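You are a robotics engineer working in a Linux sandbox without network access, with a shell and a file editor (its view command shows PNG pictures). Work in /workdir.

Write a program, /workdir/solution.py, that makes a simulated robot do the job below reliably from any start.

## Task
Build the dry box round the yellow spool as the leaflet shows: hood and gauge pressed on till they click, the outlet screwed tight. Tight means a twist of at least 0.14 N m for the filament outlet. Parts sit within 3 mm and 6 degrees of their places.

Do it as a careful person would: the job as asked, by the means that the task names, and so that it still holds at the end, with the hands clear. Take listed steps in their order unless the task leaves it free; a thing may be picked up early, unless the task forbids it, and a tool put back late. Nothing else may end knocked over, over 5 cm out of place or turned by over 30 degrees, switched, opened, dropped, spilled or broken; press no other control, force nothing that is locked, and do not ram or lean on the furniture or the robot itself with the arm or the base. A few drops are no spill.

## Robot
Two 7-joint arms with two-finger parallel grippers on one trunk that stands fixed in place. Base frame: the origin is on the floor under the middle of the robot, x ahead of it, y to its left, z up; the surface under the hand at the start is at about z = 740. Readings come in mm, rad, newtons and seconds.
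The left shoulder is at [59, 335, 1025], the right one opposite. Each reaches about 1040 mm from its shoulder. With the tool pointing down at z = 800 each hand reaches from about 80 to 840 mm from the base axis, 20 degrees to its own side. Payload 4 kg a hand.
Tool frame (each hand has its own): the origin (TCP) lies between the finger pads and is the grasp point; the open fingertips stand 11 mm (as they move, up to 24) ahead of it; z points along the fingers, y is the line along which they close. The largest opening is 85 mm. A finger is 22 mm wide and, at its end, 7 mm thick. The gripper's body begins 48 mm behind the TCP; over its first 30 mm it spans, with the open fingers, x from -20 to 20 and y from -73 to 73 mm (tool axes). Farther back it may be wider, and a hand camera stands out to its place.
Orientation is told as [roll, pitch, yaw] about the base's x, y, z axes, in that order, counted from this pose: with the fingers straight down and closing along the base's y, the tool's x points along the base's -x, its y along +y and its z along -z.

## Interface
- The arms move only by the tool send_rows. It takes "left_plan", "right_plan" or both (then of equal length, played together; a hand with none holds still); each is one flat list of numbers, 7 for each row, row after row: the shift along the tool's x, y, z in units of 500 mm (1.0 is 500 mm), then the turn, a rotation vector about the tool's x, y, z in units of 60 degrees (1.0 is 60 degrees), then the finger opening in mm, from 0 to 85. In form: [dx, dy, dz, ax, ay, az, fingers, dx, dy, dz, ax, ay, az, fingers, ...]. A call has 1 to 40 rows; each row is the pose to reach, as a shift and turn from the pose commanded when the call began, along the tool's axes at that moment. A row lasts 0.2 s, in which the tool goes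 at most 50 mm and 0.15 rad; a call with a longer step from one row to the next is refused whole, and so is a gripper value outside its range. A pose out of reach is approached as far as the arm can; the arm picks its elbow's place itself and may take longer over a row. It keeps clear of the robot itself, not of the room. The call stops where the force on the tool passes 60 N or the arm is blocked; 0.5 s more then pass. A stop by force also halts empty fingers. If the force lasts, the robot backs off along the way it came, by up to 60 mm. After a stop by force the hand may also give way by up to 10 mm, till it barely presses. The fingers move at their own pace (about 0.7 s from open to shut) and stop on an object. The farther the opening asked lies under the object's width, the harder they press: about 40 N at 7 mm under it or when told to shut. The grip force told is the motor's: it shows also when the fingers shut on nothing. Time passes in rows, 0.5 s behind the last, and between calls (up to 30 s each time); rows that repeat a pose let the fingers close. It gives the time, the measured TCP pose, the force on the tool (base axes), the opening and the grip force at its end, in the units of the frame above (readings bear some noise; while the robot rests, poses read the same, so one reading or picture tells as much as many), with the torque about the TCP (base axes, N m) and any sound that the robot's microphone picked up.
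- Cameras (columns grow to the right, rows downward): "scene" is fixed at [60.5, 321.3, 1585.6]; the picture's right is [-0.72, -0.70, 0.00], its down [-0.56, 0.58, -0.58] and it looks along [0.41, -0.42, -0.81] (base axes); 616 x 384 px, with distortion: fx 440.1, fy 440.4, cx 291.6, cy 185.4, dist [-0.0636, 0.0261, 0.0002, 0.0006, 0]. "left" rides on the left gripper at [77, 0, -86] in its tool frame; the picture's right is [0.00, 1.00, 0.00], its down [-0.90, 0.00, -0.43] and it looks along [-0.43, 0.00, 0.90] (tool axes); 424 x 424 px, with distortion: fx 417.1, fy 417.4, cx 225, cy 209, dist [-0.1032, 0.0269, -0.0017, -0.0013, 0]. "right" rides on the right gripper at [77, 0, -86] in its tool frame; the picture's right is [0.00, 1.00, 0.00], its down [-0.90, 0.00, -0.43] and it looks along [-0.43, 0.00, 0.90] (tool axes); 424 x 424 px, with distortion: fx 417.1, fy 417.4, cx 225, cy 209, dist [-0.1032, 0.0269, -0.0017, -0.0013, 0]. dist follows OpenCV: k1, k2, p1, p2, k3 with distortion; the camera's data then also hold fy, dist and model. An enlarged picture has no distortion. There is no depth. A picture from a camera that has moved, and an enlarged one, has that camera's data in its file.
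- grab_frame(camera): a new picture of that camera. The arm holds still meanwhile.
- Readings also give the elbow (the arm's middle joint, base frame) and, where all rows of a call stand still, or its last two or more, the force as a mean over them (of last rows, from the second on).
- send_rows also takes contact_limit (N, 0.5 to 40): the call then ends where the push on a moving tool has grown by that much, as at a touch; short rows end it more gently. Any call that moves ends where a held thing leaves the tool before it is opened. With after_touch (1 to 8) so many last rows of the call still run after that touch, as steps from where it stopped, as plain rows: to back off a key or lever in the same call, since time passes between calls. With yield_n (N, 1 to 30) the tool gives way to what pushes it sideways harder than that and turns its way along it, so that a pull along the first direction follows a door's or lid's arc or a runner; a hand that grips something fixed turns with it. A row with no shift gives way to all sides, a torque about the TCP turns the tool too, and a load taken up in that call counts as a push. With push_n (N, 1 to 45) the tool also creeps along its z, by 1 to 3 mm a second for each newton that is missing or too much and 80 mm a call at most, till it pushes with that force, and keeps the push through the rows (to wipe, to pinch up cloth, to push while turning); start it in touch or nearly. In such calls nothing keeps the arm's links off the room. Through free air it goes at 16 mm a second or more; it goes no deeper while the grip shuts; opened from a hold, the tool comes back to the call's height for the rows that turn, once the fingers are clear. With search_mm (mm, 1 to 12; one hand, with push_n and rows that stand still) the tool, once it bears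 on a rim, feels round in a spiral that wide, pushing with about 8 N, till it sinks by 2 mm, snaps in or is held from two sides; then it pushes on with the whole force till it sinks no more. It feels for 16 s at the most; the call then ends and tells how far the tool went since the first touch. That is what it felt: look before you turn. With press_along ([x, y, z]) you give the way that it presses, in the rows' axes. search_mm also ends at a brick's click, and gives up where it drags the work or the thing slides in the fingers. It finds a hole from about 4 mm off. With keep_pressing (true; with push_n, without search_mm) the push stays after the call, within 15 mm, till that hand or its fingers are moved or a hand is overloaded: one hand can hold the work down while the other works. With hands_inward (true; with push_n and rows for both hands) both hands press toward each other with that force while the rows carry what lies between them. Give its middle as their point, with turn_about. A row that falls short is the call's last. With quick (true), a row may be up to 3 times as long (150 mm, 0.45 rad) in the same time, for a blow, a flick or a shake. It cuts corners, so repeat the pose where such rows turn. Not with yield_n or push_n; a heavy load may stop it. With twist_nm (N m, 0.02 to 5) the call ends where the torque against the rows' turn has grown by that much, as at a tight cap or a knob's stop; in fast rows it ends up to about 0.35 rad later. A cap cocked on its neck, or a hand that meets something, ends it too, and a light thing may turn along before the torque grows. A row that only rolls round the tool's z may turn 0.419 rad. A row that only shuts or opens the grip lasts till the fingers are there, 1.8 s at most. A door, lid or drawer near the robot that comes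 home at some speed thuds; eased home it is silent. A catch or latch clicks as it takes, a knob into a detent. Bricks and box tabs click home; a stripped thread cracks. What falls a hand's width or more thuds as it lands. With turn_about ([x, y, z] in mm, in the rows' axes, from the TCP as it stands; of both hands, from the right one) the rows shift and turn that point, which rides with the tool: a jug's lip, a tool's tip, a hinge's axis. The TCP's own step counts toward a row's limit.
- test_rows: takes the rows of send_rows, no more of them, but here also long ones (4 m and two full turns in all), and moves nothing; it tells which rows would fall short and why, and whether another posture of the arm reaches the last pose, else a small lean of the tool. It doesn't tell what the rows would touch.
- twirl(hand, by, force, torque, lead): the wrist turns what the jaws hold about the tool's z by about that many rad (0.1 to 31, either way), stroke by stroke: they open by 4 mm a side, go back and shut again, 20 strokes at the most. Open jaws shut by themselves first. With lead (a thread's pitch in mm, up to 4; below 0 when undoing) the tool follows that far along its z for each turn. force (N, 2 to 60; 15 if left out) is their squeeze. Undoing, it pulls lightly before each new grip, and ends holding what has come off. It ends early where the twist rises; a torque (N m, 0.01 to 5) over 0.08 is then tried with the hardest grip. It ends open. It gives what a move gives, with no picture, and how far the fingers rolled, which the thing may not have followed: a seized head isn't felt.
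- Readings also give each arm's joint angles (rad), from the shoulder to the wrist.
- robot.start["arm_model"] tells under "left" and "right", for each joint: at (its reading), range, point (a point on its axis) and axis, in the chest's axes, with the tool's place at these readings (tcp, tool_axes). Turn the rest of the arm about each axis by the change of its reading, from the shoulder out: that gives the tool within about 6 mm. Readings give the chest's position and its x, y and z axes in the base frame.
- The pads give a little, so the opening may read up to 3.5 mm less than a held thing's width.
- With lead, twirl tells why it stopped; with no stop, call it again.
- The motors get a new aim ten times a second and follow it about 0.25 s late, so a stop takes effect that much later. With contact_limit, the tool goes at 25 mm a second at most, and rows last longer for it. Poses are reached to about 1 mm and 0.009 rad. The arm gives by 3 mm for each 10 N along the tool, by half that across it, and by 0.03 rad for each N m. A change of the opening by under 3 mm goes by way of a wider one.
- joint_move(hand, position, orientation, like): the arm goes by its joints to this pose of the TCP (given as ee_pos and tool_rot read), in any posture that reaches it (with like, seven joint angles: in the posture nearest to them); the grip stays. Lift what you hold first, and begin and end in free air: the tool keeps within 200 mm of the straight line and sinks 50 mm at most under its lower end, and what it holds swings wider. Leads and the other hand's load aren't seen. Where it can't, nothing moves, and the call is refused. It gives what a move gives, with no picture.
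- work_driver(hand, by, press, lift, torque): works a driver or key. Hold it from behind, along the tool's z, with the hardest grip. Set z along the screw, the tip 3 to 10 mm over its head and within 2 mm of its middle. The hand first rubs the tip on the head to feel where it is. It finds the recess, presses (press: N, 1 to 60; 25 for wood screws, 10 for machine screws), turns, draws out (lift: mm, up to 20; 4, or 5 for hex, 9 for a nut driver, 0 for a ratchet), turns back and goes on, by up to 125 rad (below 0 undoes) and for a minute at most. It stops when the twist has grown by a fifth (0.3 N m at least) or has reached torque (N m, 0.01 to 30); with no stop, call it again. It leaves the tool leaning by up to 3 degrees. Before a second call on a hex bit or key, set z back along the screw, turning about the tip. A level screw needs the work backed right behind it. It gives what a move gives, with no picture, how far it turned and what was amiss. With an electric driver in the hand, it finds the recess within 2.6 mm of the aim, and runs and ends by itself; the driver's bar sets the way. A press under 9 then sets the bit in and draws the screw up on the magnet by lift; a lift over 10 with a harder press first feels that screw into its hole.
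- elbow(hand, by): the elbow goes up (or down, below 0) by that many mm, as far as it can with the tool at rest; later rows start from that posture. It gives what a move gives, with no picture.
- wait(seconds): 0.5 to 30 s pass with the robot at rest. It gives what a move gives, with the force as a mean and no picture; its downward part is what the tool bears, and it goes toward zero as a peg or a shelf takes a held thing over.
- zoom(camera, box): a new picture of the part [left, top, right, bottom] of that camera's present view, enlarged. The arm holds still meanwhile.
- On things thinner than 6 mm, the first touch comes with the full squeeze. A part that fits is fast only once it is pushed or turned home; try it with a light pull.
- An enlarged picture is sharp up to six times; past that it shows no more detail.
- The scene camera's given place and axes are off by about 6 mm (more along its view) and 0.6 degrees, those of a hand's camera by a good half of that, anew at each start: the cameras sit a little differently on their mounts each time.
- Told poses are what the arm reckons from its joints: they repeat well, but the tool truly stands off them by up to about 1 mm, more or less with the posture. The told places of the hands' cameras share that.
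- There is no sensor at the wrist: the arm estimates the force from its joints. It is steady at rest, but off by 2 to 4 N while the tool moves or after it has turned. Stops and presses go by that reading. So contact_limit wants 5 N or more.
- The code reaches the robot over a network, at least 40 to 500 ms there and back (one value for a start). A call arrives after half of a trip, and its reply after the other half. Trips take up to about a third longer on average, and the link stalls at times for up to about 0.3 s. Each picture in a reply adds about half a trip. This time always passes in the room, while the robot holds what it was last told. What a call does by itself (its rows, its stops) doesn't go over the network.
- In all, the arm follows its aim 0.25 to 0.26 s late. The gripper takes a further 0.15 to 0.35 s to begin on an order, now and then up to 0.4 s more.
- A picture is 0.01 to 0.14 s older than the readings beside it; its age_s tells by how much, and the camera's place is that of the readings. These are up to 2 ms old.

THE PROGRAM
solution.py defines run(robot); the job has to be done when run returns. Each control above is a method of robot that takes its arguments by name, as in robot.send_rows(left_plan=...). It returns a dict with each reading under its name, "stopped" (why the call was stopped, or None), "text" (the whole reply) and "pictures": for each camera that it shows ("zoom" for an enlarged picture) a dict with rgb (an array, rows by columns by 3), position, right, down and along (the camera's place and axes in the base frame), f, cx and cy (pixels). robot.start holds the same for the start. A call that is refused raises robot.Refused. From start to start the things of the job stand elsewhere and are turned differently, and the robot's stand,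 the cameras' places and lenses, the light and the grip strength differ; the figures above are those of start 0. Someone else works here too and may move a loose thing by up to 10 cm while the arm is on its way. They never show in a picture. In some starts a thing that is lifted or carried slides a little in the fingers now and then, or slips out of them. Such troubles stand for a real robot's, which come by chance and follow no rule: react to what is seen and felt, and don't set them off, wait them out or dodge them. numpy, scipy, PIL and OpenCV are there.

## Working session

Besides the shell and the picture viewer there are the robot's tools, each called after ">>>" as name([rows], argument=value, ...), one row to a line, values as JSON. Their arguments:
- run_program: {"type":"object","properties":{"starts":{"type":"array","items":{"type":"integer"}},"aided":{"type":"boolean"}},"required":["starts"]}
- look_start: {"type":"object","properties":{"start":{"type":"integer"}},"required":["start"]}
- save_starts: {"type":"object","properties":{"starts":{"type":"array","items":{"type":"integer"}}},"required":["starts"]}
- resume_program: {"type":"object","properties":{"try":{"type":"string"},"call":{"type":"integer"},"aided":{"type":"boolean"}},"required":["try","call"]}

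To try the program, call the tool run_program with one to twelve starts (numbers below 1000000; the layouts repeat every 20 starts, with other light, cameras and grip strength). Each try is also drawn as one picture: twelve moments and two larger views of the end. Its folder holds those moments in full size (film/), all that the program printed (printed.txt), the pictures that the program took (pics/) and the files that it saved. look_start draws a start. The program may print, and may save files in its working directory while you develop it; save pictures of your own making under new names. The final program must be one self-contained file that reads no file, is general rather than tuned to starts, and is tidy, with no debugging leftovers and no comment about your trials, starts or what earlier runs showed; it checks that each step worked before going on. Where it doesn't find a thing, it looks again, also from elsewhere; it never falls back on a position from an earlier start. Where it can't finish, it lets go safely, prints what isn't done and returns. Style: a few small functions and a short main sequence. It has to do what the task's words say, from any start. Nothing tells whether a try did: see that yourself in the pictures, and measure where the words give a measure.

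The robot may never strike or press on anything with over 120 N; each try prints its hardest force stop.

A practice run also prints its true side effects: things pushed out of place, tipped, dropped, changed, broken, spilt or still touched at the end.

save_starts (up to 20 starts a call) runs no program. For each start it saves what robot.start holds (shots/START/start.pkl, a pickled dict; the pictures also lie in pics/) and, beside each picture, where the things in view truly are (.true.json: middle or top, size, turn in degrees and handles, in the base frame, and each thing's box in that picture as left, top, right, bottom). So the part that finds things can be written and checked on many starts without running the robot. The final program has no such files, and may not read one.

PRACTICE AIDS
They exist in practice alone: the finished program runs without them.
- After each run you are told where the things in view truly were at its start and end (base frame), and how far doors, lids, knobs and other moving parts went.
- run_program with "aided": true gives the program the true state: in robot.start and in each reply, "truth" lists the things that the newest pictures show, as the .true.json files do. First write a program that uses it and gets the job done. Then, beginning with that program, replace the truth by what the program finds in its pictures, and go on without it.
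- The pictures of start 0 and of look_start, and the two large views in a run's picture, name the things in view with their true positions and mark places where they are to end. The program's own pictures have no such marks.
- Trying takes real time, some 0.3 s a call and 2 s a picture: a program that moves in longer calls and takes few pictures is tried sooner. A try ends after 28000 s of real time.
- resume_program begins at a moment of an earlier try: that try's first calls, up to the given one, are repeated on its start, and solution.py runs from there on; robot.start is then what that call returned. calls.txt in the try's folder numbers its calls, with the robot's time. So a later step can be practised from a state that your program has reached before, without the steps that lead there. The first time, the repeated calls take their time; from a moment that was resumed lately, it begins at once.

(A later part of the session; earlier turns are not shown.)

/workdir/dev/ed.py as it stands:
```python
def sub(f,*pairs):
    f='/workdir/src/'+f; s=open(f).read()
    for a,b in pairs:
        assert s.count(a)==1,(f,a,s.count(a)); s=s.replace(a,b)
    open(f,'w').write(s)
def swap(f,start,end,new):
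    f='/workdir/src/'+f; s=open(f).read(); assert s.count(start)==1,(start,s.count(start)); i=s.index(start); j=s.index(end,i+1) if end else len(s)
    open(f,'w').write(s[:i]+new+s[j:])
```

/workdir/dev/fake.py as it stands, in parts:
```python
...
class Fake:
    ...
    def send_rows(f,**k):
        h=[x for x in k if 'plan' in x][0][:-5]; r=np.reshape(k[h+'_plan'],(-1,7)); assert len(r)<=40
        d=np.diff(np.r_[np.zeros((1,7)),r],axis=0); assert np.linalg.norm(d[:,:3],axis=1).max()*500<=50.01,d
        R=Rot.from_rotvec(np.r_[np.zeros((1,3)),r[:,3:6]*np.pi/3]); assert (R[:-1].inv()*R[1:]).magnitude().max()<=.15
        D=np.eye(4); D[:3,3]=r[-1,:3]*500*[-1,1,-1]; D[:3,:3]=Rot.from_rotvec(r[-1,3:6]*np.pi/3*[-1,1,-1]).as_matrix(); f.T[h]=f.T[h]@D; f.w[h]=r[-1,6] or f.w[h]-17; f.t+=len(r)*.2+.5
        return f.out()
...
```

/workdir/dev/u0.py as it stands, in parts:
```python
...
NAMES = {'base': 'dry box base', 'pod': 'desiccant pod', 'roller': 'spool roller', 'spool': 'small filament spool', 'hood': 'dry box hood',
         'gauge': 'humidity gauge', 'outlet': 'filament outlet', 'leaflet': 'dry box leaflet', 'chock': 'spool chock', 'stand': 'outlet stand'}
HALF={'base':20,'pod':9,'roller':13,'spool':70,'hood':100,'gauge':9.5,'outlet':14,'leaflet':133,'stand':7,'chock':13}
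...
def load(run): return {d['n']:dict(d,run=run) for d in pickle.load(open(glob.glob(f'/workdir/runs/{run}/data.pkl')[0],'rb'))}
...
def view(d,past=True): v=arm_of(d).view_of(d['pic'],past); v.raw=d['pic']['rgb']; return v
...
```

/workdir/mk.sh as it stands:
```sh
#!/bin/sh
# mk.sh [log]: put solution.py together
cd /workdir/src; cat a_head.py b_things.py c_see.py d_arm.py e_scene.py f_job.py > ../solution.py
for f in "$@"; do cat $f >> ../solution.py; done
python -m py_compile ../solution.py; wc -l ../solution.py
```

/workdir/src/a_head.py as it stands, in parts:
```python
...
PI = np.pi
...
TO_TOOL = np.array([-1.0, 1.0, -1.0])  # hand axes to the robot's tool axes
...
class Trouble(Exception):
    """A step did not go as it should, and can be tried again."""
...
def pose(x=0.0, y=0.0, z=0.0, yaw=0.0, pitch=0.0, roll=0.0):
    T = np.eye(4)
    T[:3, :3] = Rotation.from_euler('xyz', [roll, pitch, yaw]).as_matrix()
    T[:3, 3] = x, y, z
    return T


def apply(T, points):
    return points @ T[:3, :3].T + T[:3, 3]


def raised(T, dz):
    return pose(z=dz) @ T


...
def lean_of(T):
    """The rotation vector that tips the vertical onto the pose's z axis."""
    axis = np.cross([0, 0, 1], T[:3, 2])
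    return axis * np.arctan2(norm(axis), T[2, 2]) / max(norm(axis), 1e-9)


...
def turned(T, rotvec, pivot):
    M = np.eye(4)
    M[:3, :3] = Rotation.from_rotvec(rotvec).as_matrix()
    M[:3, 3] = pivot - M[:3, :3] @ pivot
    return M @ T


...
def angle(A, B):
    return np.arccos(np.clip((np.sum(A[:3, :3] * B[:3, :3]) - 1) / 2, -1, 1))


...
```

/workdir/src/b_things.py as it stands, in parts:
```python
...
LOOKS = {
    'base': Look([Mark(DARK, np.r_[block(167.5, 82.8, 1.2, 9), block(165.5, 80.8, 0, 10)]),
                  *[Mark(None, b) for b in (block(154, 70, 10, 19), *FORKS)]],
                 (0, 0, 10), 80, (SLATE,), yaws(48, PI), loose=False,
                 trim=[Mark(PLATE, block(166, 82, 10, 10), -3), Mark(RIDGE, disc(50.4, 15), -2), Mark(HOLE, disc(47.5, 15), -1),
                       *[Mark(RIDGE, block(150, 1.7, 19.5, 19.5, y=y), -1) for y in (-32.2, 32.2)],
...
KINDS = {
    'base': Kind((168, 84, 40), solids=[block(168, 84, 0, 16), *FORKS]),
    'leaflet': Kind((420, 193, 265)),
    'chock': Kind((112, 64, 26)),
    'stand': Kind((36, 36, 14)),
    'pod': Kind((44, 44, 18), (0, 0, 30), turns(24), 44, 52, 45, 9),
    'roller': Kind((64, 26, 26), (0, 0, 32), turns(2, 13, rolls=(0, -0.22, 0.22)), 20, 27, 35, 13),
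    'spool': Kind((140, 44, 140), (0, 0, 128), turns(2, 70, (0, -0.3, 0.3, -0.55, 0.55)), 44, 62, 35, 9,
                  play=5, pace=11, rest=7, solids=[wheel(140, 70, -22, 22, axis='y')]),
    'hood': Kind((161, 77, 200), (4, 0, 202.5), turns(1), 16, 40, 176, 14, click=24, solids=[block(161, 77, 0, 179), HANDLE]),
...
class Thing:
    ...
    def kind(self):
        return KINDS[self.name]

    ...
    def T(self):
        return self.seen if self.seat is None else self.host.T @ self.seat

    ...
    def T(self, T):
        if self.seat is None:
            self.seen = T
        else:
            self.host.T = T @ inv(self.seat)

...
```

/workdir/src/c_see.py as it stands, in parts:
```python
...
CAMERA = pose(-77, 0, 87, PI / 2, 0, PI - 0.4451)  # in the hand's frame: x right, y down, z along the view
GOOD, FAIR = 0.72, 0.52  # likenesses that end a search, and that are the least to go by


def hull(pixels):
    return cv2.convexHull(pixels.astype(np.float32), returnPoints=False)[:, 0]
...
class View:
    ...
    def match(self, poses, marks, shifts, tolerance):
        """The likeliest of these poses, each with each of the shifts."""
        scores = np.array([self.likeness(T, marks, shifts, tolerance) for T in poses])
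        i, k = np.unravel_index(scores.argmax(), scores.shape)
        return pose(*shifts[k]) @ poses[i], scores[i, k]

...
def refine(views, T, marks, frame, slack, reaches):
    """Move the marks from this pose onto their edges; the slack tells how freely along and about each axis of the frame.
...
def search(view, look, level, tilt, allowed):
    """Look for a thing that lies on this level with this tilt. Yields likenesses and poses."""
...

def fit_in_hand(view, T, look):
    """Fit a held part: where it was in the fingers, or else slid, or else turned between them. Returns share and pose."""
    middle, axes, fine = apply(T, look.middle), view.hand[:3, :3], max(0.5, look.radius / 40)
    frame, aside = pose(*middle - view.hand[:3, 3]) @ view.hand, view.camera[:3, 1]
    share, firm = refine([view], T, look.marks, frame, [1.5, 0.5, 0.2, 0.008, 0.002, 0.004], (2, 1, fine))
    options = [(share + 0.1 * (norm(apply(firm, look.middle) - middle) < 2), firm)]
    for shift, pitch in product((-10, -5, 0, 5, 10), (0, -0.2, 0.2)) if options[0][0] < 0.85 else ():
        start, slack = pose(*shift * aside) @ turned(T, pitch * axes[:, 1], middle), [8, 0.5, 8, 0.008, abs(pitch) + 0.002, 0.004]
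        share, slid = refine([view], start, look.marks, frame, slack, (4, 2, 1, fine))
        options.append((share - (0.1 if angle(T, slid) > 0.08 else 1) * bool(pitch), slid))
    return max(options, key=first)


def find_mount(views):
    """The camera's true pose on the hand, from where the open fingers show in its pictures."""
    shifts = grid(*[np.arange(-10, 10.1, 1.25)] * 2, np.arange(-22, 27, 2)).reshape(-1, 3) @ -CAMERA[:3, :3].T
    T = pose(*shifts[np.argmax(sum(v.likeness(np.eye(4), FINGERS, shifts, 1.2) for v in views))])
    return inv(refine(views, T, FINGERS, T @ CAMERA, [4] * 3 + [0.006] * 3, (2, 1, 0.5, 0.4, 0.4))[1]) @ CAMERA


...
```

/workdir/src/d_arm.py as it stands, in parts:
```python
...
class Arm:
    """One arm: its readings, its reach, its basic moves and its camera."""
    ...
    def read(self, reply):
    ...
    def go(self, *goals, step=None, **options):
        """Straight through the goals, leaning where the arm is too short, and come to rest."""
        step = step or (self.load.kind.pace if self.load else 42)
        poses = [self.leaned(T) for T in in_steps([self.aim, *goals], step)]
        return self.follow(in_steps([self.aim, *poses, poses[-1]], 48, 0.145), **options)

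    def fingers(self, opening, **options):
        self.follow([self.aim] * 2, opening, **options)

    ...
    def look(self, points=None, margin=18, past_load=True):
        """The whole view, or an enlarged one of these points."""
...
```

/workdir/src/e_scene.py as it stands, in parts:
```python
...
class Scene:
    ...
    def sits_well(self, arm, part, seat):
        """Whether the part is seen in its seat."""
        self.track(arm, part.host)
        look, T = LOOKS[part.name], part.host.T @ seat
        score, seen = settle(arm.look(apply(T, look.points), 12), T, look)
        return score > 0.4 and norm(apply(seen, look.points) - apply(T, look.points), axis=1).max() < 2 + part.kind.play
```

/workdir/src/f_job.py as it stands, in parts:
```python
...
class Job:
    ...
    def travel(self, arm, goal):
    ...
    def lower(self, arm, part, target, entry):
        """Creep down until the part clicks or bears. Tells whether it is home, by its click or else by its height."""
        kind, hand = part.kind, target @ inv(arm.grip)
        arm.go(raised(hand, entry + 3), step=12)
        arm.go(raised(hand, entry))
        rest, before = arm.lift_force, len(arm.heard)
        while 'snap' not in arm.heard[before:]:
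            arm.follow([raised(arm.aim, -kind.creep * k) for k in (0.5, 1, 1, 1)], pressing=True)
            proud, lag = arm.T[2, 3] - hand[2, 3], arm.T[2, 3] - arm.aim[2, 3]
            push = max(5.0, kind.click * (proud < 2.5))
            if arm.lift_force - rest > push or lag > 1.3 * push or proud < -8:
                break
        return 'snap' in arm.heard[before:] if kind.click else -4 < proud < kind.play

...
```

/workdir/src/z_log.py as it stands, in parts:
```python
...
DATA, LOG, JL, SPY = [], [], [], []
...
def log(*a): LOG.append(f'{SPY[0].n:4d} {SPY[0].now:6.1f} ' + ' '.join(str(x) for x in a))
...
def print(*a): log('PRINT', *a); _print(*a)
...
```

```bash
cd /workdir/dev; cat > y15.py <<'E'
from u0 import *
import re
for run in sorted(glob.glob('/workdir/runs/0[34]*_start*')):
    if not os.path.exists(run+'/log.txt') or int(os.path.basename(run)[:3])<33: continue
    L=open(run+'/log.txt').read().split('\n'); name=None; D=None; last=None
    for l in L:
        if 'PICK' in l: name=l.split()[3]; final=l.endswith('True'); ref=None; last=None
        m=re.match(r'\s*(\d+)\s+\S+\s+grip (\S+) \[(.*?)\] lean \[(.*?)\] w (\S+)\s+\[(.*?)\].*truetilt (\S+)',l)
        if m and final:
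            D=D or load(os.path.basename(run)); d=D[int(m[1])]
            ts=[t for t in d['truth'] if t['name']==NAMES[name]]; t=min(ts,key=lambda t:norm(t['centre']-d['T'][:3,3]))
            c=apply(inv(d['T']),np.array(t['centre'],float))-[0,0,HALF[name]-KINDS[name].grasp[2]]
            if name=='hood': c[0]=abs(c[0])-4
            if norm(c)>3.2 and (last is None or norm(c-last)>3): print(os.path.basename(run),m[1],name,'true off',c.round(1),'tilt',m[7],'| share',m[2],'err',m[6],'lean',m[4]); last=c
E
python y15.py; cd ..; python - <<'E'
import glob,re
for f in sorted(glob.glob('/workdir/runs/0[34][58]*/log.txt')):
    L=open(f).read().split('\n')
    for i,l in enumerate(L):
        if 'SITS spool' in l:
            g=[x for x in L[:i] if ' grip ' in x][-1]; lo=[x for x in L[:i] if 'LOWER' in x][-1]
            print(f[14:25], re.search(r'grip \S+ (\[.*?\])',g)[1], re.search(r'proud \S+',lo)[0], re.search(r'lag \[.*\]',lo)[0], 'sits', re.search(r'(\[.*?\])',l)[1])
E
```

```text
034_start1 185 hood true off [ -3.7   0.8 -16.2] tilt 0 | share 0.73 err -0.6 -0.6  0.6 lean  0.1 -0.1
035_start15 54 pod true off [ 2.  -0.5 -5.2] tilt 0 | share 0.32 err -2.2 -1.2  2.  lean  0.1 -0. 
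035_start15 178 pod true off [ 3.2 -0.7 -5.6] tilt 0 | share 0.76 err -3.7 -1.7  5.1 lean -0.2 -0. 
035_start15 240 pod true off [ 3.2 -0.5 -5. ] tilt 0 | share 0.75 err -3.5 -1.8  4.9 lean  0. -0.
035_start15 302 pod true off [ 4.1 -0.7 -6.5] tilt 0 | share 0.73 err -3.  -1.7  5.8 lean -0.2 -0.1
035_start15 365 pod true off [ 3.5 -0.6 -5.2] tilt 0 | share 0.74 err -3.4 -1.8  4.8 lean -0.4 -0.1
035_start15 424 pod true off [ 3.5 -0.4 -5.4] tilt 0 | share 0.76 err -3.5 -2.   5.1 lean -0.1  0. 
035_start19 66 pod true off [ 1.   0.7 -7.8] tilt 0 | share 0.85 err -1.3 -0.7  0.9 lean -0.1 -0. 
035_start19 211 hood true off [ -0.5   0.2 -12.5] tilt 0 | share 0.59 err -0.2 -0.2  0.2 lean  0.  -0.1
035_start19 223 hood true off [ -1.2   0.3 -18.5] tilt 0 | share 0.59 err -0.6 -0.3 -0.7 lean  0.  -0.1
035_start19 254 gauge true off [-0.4 -0.1 -4.3] tilt 0 | share 0.83 err  0.2  0.1 -0.8 lean  0. -0.
035_start2 104 roller true off [-0.  -0.8  3.3] tilt 90 | share 0.91 err  0.2  0.7 -0.5 lean  0.  17.8
035_start2 115 roller true off [ 1.7 -1.1  5.7] tilt 72 | share 0.66 err  1.1  1.2 -1.4 lean  0.  34.8
035_start2 150 roller true off [ 0.7 -0.1 -4.9] tilt 90 | share 0.74 err  0.8  0.  -0.  lean -0.  0.
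035_start2 190 roller true off [-0.2 -1.3  4. ] tilt 73 | share 0.68 err 0.4 1.3 0.3 lean -0.1 17.4
035_start2 204 roller true off [ 1.4 -0.6  6.6] tilt 73 | share 0.61 err  1.5  0.7 -0.8 lean -0.2 34.2
035_start2 277 roller true off [ 2.7 -0.6  5.2] tilt 72 | share 0.64 err  1.3  0.6 -2.  lean  0.  33.6
035_start2 338 roller true off [ 0.7 -1.   3. ] tilt 90 | share 0.88 err -0.2  1.   0.4 lean -0.1 17.6
035_start2 349 roller true off [ 2.4 -0.9  5.7] tilt 73 | share 0.61 err  1.1  0.9 -1.3 lean -0.2 34.2
035_start2 418 roller true off [ 1.5 -0.6  4.8] tilt 73 | share 0.68 err  1.6  0.6 -1.  lean  0.  33.8
035_start2 454 roller true off [ 1.  -0.5 -5.9] tilt 90 | share 0.77 err 0.  0.4 1.1 lean -0. -0.
036_start15 193 hood true off [ 2.   1.5 -2.7] tilt 1 | share 0.57 err -3.2 -1.3  3.9 lean 0.2 0. 
036_start15 238 hood true off [-0.1  1.3 -3.9] tilt 0 | share 0.60 err -0.6 -1.6  1.4 lean 0.2 0.1
036_start3 71 pod true off [-0.3 -0.2 -5.7] tilt 0 | share 0.77 err -0.5  0.2 -0.2 lean  0. -0.
036_start8 240 hood true off [ 0.5  0.3 -9.4] tilt 0 | share 0.63 err -1.2  0.1  2.1 lean 0.5 0.3
036_start9 150 spool true off [ 0.9 -0.5 -6.3] tilt 90 | share 0.31 err -3.5  0.5  1.6 lean -0.6 -0. 
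035_start19 [  -0.1   -0.8 -128.4] proud 2.1 lag [-0.3  1.   3.2] [] sits [ 1.4 -2.8 -0. ]
035_start19 [  -0.1   -0.8 -128.4] proud 2.1 lag [-0.3  1.   3.2] [] sits [ 1.5  0.4 -4.9]
035_start19 [  -0.3    0.  -128.7] proud -0.7 lag [0.2 0.2 2.7] [] sits [ 0.2  0.5 -0. ]
035_start5/ [   0.7   -0.6 -128.2] proud -0.0 lag [0.6 0.4 3.5] [] sits [ 0.3 -0.5  0. ]
035_start7/ [  -0.2    1.1 -127.7] proud -0.0 lag [0.4 0.2 3.4] [] sits [ 0.1 -2.1 -0. ]
038_start15 [   0.3    0.5 -128.6] proud -0.5 lag [0.6 0.1 3.1] sits [ 0.4 -1.4  0. ]
038_start16 [   9.6   -0.7 -134.5] proud -1.1 lag [-0.2  0.5  2.6] sits [ 0.4 -1.   0. ]
038_start21 [   0.7   -0.5 -127.9] proud 0.1 lag [0.2 0.4 3.3] sits [0.3 0.2 0. ]
038_start24 [   0.4    0.2 -128.4] proud 0.0 lag [-0.4 -0.1  3.5] sits [ 0.2  0.  -0. ]
038_start27 [   0.1    0.2 -128.7] proud -0.9 lag [-0.1  0.1  2.9] sits [ 0.3 -0.  -0. ]
038_start30 [   0.3    0.2 -128.2] proud -0.7 lag [-0.2 -0.2  3.3] sits [0.4 1.3 0. ]
038_start31 [  -0.3   -1.  -128.6] proud -0.7 lag [-0.  -0.   2.8] sits [ 0.   0.1 -0. ]
038_start32 [   0.1    0.  -128. ] proud -0.6 lag [-0.1 -0.2  5.3] sits [ 0.1  0.3 -0. ]
038_start33 [   0.3    0.5 -128.3] proud -0.4 lag [0.  0.1 2.9] sits [-0.2 -0.7 -0. ]
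038_start34 [   0.4    0.2 -128.2] proud -0.5 lag [-0.2 -0.8  3.1] sits [0.3 1.3 0. ]
038_start8/ [   0.2   -0.6 -127.9] proud -0.3 lag [ 0.  -0.1  3.1] sits [ 0.1  0.9 -0. ]
045_start3/ [  -0.2   -0.2 -128.4] proud -0.7 lag [0.1 0.2 2.7] sits [ 0.1  0.1 -0. ]
045_start42 [   0.5    1.  -129.5] proud -1.7 lag [0.4 0.5 4.5] sits [ 0.3 -1.3  0. ]
045_start43 [   0.9    1.4 -128.2] proud 2.3 lag [ 0.1 -1.1  3.2] sits [-0.3  2.1 -0. ]
045_start45 [   0.3   -1.  -128.3] proud -0.1 lag [ 0.7 -0.1  3.4] sits [0.5 0.6 0. ]
045_start46 [  -0.7   -0.3 -128.4] proud -0.7 lag [0.2 0.5 2.6] sits [ 0.   0.5 -0. ]
045_start47 [   0.6   -0.  -129.1] proud -1.1 lag [0.5 0.3 2.3] sits [ 0.  -0.6  0. ]
045_start48 [  -0.2   -0.2 -128.5] proud -0.1 lag [0.3 0.4 3.5] sits [ 0.2 -0.8  0. ]
045_start49 [   0.    -0.1 -128.6] proud -0.6 lag [0.9 0.2 3.1] sits [ 0.3  0.4 -0. ]
045_start55 [   0.     0.7 -128.6] proud -0.9 lag [-0.3  0.1  2.9] sits [ 0.1 -0.6 -0. ]
045_start57 [   2.4   -1.1 -130.9] proud -0.5 lag [0.2 0.4 2.8] sits [ 0.2  0.5 -0. ]
045_start58 [  -1.2    0.9 -128.7] proud -0.9 lag [ 0.4 -0.   2.6] sits [ 0.1  0.5 -0. ]
045_start59 [   0.1    0.4 -128.5] proud -0.2 lag [0.2 0.4 3.1] sits [-0.1 -1.2 -0. ]Traceback (most recent call last):
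  File "/workdir/dev/y15.py", line 10, in <module>
    D=D or load(os.path.basename(run)); d=D[int(m[1])]
                                          ~^^^^^^^^^^^
KeyError: 169
```

```bash
cd /workdir/dev; sed -i 's/d=D\[int(m\[1\])\]/d=D.get(int(m[1])) or D[int(m[1])-1]/; s/<33: continue/<38: continue/' y15.py; python y15.py; grep -A7 "PICK spool" ../runs/038_start16/log.txt | cut -c1-130
```

```text
038_start16 169 spool true off [ 16.7  -3.9 -19.2] tilt 94 | share 0.25 err -16.1   3.5  19.1 lean -0.2 -0. 
038_start16 184 spool true off [ 8.9 -0.4 -5.5] tilt 90 | share 0.39 err 0.  0.2 3.4 lean -0.3 -0. 
038_start3 147 spool true off [-2.1 20.  34.6] tilt 61 | share 0.19 err   1.9 -20.3 -34.4 lean  0.1 -0. 
045_start3 70 pod true off [-2.1 -0.2  3.8] tilt 1 | share 0.47 err  1.  -0.  -1.7 lean 0.1 0. 
045_start3 159 spool true off [ -0.2  -0.7 -10.7] tilt 96 | share 0.37 err -7.5  1.7  6.2 lean -0.2 -0. 
045_start3 248 hood true off [  0.4   0.6 -18. ] tilt 0 | share 0.46 err 13.4 -0.5 10.1 lean   0.1 -10.8
045_start46 177 hood true off [-0.2 -0.4 -7.2] tilt 1 | share 0.62 err 0.2 0.6 0.4 lean  0.2 -0.1
045_start57 163 spool true off [ 2.3  0.4 -2.4] tilt 90 | share 0.46 err  0.  -1.  -0.5 lean -0.4 -0. 
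045_start58 199 gauge true off [ 1.4  0.7 -7.3] tilt 0 | share 0.69 err -0.3 -0.7 -0.6 lean  0. -0.
 161  240.6 PICK spool left [544. 128. 875.] twist 2.61 lean 0.0 cost 1 True
 166  247.8    grip 0.47 [   0.5   -0.8 -127.9] lean [-0.2 -0. ] w 44.0  [ 0.5 -0.6  0.5] 0.0 truetilt 90
 169  255.3    grip 0.25 [   0.5   -0.8 -127.9] lean [-0.2 -0. ] w 44.8  [-16.1   3.5  19.1] -1.2 truetilt 94
 170  255.3    track base True 0.46 [420  10 760] yaw 94 tilt 0 ERR [-1.2 -1.   0. ] -0.2 truetilt 0
 173  260.1    grip 0.25 [   0.5   -0.8 -127.9] lean [-0.2 -0. ] w 44.8  [-16.2   4.4  19.9] -1.3 truetilt 94
 181  270.5   LOWER spool False proud 6.2 F 23.59 lag [ 1.7 -3.6  6.6] stretch 518
 184  275.3    grip 0.39 [   8.9   -0.6 -130.1] lean [-0.3 -0. ] w 44.0  [0.  0.2 3.4] -0.1 truetilt 90
 185  275.3    track base True 0.58 [414  13 760] yaw 97 tilt 0 ERR [-0.8 -0.3  0. ] 0.1 truetilt 0
```

```bash
cd /workdir/dev; cat > y16.py <<'E'
from u0 import *
import re
if not os.path.exists('/tmp/grips.pkl'):
    C=[]
    for run in sorted(glob.glob('/workdir/runs/0[34]*_start*')):
        r=os.path.basename(run)
        if not os.path.exists(run+'/log.txt') or int(r[:3])<34 or r in('035_start15',): continue
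        D=None; k=0
        for l in open(run+'/log.txt'):
            if 'PICK' in l: name=l.split()[3]; final=l.strip().endswith('True'); nominal=None
            m=re.match(r'\s*(\d+)\s+\S+\s+grip (\S+) ',l)
            if m and final:
                D=D or load(r); d=D.get(int(m[1])) or D[int(m[1])-1]
                if nominal is None: nominal=d['grip']
                t=min([t for t in d['truth'] if t['name']==NAMES[name]],key=lambda t:norm(t['centre']-d['T'][:3,3]))
                c=apply(inv(d['T']),np.array(t['centre'],float)); off=c-apply(nominal,np.array([0,0,HALF[name]])); k+=1
                if abs(off[1])<6 and (norm(off)>3.2 or k%9==0 or (name in('hood','spool') and k%3==0)): C.append(dict(d,name=name,c=c,off=off,nominal=nominal))
    pickle.dump(C,open('/tmp/grips.pkl','wb'))
C=pickle.load(open('/tmp/grips.pkl','rb')); E={}; t0=time.time()
for d in C:
    v=view(d,False); share,T=fit_in_hand(v,v.hand@d['nominal'],LOOKS[d['name']]); g=inv(v.hand)@T if share>.3 else d['nominal']
    e=apply(g,np.array([0,0,HALF[d['name']]]))-d['c']; slid=norm(d['off'])>3.2; E.setdefault((d['name'],bool(slid)),[]).append(np.r_[e,share])
    if norm(e)>2.6 or share<.33: print(d['run'],d['n'],d['name'],'off',d['off'].round(1),'err',e.round(1),'%.2f'%share,'lean',np.degrees(lean_of(g))[:2].round(1))
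for k,e in sorted(E.items()): e=np.array(e); print(k,len(e),'rms',np.sqrt((e[:,:3]**2).mean(0)).round(2),'share min/med',e[:,3].min().round(2),np.median(e[:,3]).round(2))
print(time.time()-t0)
E
python y16.py
```

```text
035_start19 223 hood off [  1.2   0.3 -18.5] err [16.8 -0.3 14. ] 0.48 lean [  0.  -15.1]
035_start19 227 hood off [  1.1   0.1 -18.5] err [13.7 -0.2 10.3] 0.50 lean [ -0.  -12.1]
035_start2 115 roller off [ 1.7 -1.1  5.7] err [-1.7  1.1 -5.7] 0.29 lean [0. 0.]
035_start2 124 roller off [ 2.9 -1.3  5.9] err [-2.9  1.3 -5.9] 0.16 lean [0. 0.]
035_start2 134 roller off [ 1.9 -0.2  6.8] err [-1.9  0.2 -6.8] 0.18 lean [0. 0.]
035_start2 204 roller off [ 1.4 -0.6  6.6] err [-1.4  0.6 -6.6] 0.26 lean [0. 0.]
035_start2 214 roller off [ 2.5 -0.4  7.3] err [-2.5  0.4 -7.3] 0.18 lean [0. 0.]
035_start2 224 roller off [1.8 0.4 7.7] err [-1.8 -0.4 -7.7] 0.20 lean [0. 0.]
035_start2 277 roller off [ 2.7 -0.6  5.2] err [-2.7  0.6 -5.2] 0.27 lean [0. 0.]
035_start2 286 roller off [ 2.9 -1.   5.4] err [-2.9  1.  -5.4] 0.24 lean [0. 0.]
035_start2 298 roller off [2.3 0.  5.6] err [-2.3 -0.  -5.6] 0.25 lean [0. 0.]
035_start2 349 roller off [ 2.4 -0.9  5.7] err [-2.4  0.9 -5.7] 0.21 lean [0. 0.]
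035_start2 358 roller off [ 2.4 -0.4  5.7] err [-2.4  0.4 -5.7] 0.22 lean [0. 0.]
035_start2 367 roller off [2.6 0.2 6.5] err [-2.6 -0.2 -6.5] 0.22 lean [0. 0.]
035_start2 418 roller off [ 1.5 -0.6  4.8] err [-1.5  0.6 -4.8] 0.29 lean [0. 0.]
035_start2 428 roller off [ 2.2 -1.   6.5] err [-2.2  1.  -6.5] 0.22 lean [0. 0.]
035_start2 438 roller off [2.3 0.2 6.4] err [-2.3 -0.2 -6.4] 0.20 lean [0. 0.]
036_start15 193 hood off [ 2.   1.5 -2.7] err [-2.8 -1.3  1.7] 0.58 lean [-0.  0.]
038_start16 168 spool off [ 16.7  -3.9 -19.2] err [-16.7   3.9  19.2] 0.25 lean [0. 0.]
038_start16 172 spool off [ 16.5  -4.9 -19.4] err [-16.5   4.9  19.4] 0.21 lean [0. 0.]
038_start16 184 spool off [ 8.9 -0.4 -5.5] err [0.1 0.6 2.9] 0.47 lean [ 0.2 -0. ]
038_start16 187 spool off [ 9.5 -0.5 -5.9] err [-0.4  0.6  3.1] 0.41 lean [ 0.2 -0. ]
038_start16 190 spool off [ 9.6 -0.7 -5.6] err [-0.5  0.9  2.7] 0.36 lean [ 0.2 -0. ]
045_start3 75 pod off [-1.5  0.1  3.5] err [ 2.3 -0.1 -3.5] 0.37 lean [0. 0.]
045_start3 159 spool off [ -0.2  -0.7 -10.7] err [-7.5  1.7  6.2] 0.39 lean [-0.2  0. ]
045_start3 162 spool off [ -0.8  -0.1 -11. ] err [-4.3  0.5  3.9] 0.37 lean [-0.6 -0. ]
045_start3 170 spool off [ -0.6  -0.6 -11.1] err [0.5 0.6 2.5] 0.37 lean [-0.1  0. ]
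045_start3 181 spool off [ -1.   -0.6 -11.6] err [-4.1  0.9  4.1] 0.37 lean [-0.3 -0. ]
045_start3 248 hood off [ -0.4   0.6 -18. ] err [13.4 -0.5 10.1] 0.46 lean [  0.1 -10.8]
('gauge', False) 28 rms [0.48 0.47 0.76] share min/med 0.65 0.75
('gauge', True) 3 rms [0.46 0.54 1.07] share min/med 0.69 0.78
('hood', False) 38 rms [0.48 0.46 0.69] share min/med 0.46 0.82
('hood', True) 11 rms [7.74 0.77 6.12] share min/med 0.46 0.63
('outlet', False) 2 rms [0.18 0.46 0.91] share min/med 0.7 0.8
('pod', False) 8 rms [0.48 0.74 0.53] share min/med 0.65 0.86
('pod', True) 6 rms [1.29 0.52 1.85] share min/med 0.37 0.63
('roller', False) 39 rms [0.6  0.43 0.65] share min/med 0.67 0.76
('roller', True) 21 rms [1.95 0.76 5.23] share min/med 0.16 0.25
('spool', False) 33 rms [0.53 0.61 0.56] share min/med 0.43 0.53
('spool', True) 15 rms [6.57 1.8  7.58] share min/med 0.21 0.37
95.2569489479065
```

```bash
cd /workdir/dev; python - <<'E'
from ed import *
swap('c_see.py',"def fit_in_hand(","def find_mount(",'''def fit_in_hand(view, T, look):
    """Fit a held part: where it was in the fingers, or else slid, or else turned between them. Returns share and pose."""
    middle, across, fine = apply(T, look.middle), view.hand[:3, 1], max(0.5, look.radius / 40)
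    frame = pose(*middle - view.hand[:3, 3]) @ view.hand
    share, seen = refine([view], T, look.marks, frame, [1.5, 0.5, 0.2, 0.008, 0.002, 0.004], (2, 1, fine))
    options = [(share + 0.1 * (norm(apply(seen, look.middle) - middle) < 2), seen)]
    for x, z, pitch in SLIDES if options[0][0] < 0.85 else ():
        start = pose(*view.hand[:3, 0] * x + [0, 0, z]) @ turned(T, pitch * across, middle)
        slack = [6 if x or pitch else 1.2, 0.5, 5, 0.008, abs(pitch) + 0.002, 0.004]
        share, seen = refine([view], start, look.marks, frame, slack, (4, 2, 1, fine))
        options.append((share - 0.06 * bool(x) - (0.1 if angle(T, seen) > 0.08 else 1) * bool(pitch), seen))
    share, seen = max(options, key=first)
    shift, turn = apply(seen, look.middle) - middle, Rotation.from_matrix(seen[:3, :3] @ T[:3, :3].T).as_rotvec()
    return share, pose(*shift - across * (shift @ across)) @ turned(T, across * (turn @ across), middle)  # as the pads allow


''')
sub('c_see.py',("GOOD, FAIR = 0.72, 0.52  # likenesses that end a search, and that are the least to go by\n","""GOOD, FAIR = 0.72, 0.52  # likenesses that end a search, and that are the least to go by
SLIDES = [*product([0], (4, 0, -4, -8, -12, -16, -20), [0]), *product((-12, -6, 6, 12), (0, -12), [0]),
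          *product((-5, 0, 5), [0], (-0.2, 0.2))]  # how a held part may have moved: ahead, up, and about the closing line
"""))
E
python y16.py | grep -v 035_start2
```

```text
036_start15 193 hood off [ 2.   1.5 -2.7] err [-2.8 -1.4  1.7] 0.58 lean [0. 0.]
038_start16 168 spool off [ 16.7  -3.9 -19.2] err [-16.7   3.9  19.2] 0.29 lean [0. 0.]
038_start16 172 spool off [ 16.5  -4.9 -19.4] err [-14.7   4.9   0.6] 0.35 lean [ 0. -0.]
045_start3 75 pod off [-1.5  0.1  3.5] err [ 2.3 -0.1 -3.5] 0.37 lean [-0.  0.]
045_start3 159 spool off [ -0.2  -0.7 -10.7] err [ 1.   0.7 -5.3] 0.43 lean [-0.  0.]
045_start3 170 spool off [ -0.6  -0.6 -11.1] err [ 3.2  0.6 -3.3] 0.42 lean [-0.  0.]
045_start3 181 spool off [ -1.   -0.6 -11.6] err [ 6.1  0.6 -5.7] 0.45 lean [-0.  0.]
045_start3 191 spool off [ -1.2  -0.5 -10.9] err [ 6.1  0.5 -6.5] 0.43 lean [-0.  0.]
('gauge', False) 28 rms [0.48 0.45 0.76] share min/med 0.65 0.75
('gauge', True) 3 rms [0.46 0.52 1.07] share min/med 0.7 0.79
('hood', False) 38 rms [0.47 0.46 0.68] share min/med 0.46 0.82
('hood', True) 11 rms [0.96 0.74 0.77] share min/med 0.58 0.67
('outlet', False) 2 rms [0.21 0.44 0.88] share min/med 0.74 0.82
('pod', False) 8 rms [0.48 0.7  0.53] share min/med 0.65 0.86
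('pod', True) 6 rms [1.3  0.51 1.86] share min/med 0.37 0.62
('roller', False) 39 rms [0.6  0.43 0.65] share min/med 0.68 0.76
('roller', True) 21 rms [1.95 0.77 5.23] share min/med 0.11 0.16
('spool', False) 33 rms [0.54 0.52 0.57] share min/med 0.44 0.53
('spool', True) 15 rms [6.24 1.69 5.73] share min/med 0.29 0.43
111.10747003555298
```

```bash
cd /workdir/dev; python - <<'E'
from ed import *
sub('f_job.py',("or proud < -8:","or proud < -6 - kind.play:"),("else -4 < proud < kind.play","else -2 - kind.play < proud < kind.play"))
sub('e_scene.py',(".max() < 2 + part.kind.play",".max() < 4.4"))
sub('b_things.py',("44, 62, 35, 9,\n                  play=5,","44, 62, 35, 20,\n                  play=9,"))
E
cat > ../src/z_drop.py <<'E'


# ================================================================ development: let a part fall on the way
WHAT, STOP = ['hood'], True
_follow, _line_up = Arm.follow, Job.line_up
DROP = {}
def line_up(self, arm, part):
    if not DROP:
        rng = np.random.default_rng(int(self.robot.start['pictures']['scene']['rgb'].sum()))
        DROP.update(name=WHAT[rng.integers(len(WHAT))], at=rng.uniform(0.25, 1.0), armed=False, done=False)
    DROP['armed'] = part.name == DROP['name'] and not DROP['done']
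    return _line_up(self, arm, part)
def follow(self, poses, opening=None, pressing=False, **options):
    if not (DROP.get('armed') and self.load):
        return _follow(self, poses, opening, pressing, **options)
    DROP.update(armed=False, done=True); k = max(1, int(DROP['at'] * (len(poses) - 3))); a = max(0, k - 25)
    if a: _follow(self, poses[:a])
    rows = []
    for i, T in enumerate([*poses[a:k + 4]]):
        D = inv(self.aim) @ T
        rows += [*(D[:3, 3] * TO_TOOL / 500), *(Rotation.from_matrix(D[:3, :3]).as_rotvec() * TO_TOOL / (PI / 3)), 0 if a + i < k - 1 else self.width + 3]
    self.read(self.robot.send_rows(**{f'{self.name}_plan': [float(v) for v in rows]})); self.aim = self.T
    print('DROP', self.load.name, round(DROP['at'], 2), self.T[:3, 3], 'call', SPY[0].n)
    if STOP:
        self.load = None; job = SPY[0].job; self.go(raised(self.aim, 1170 - self.T[2, 3]), opening=85)
        for k in (1, 0):
            job.travel(self, self.vantages[k]); self.look()
        for t in SPY[0].truth:
            if t['name'] in NAMES.values() and (t['tilt'] not in (0, 90) or t['name'] == NAMES[DROP['name']]): print(t['name'], t['centre'], t['yaw'], t['tilt'])
        raise KeyboardInterrupt
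    self.fingers(0)
    raise Trouble('dropped')
Arm.follow, Job.line_up = follow, line_up
_run2 = run
def run(robot):
    try: _run2(robot)
    except KeyboardInterrupt: pass
E
cd ..; ./mk.sh z_log.py z_drop.py
```

```text
1338 ../solution.py
```

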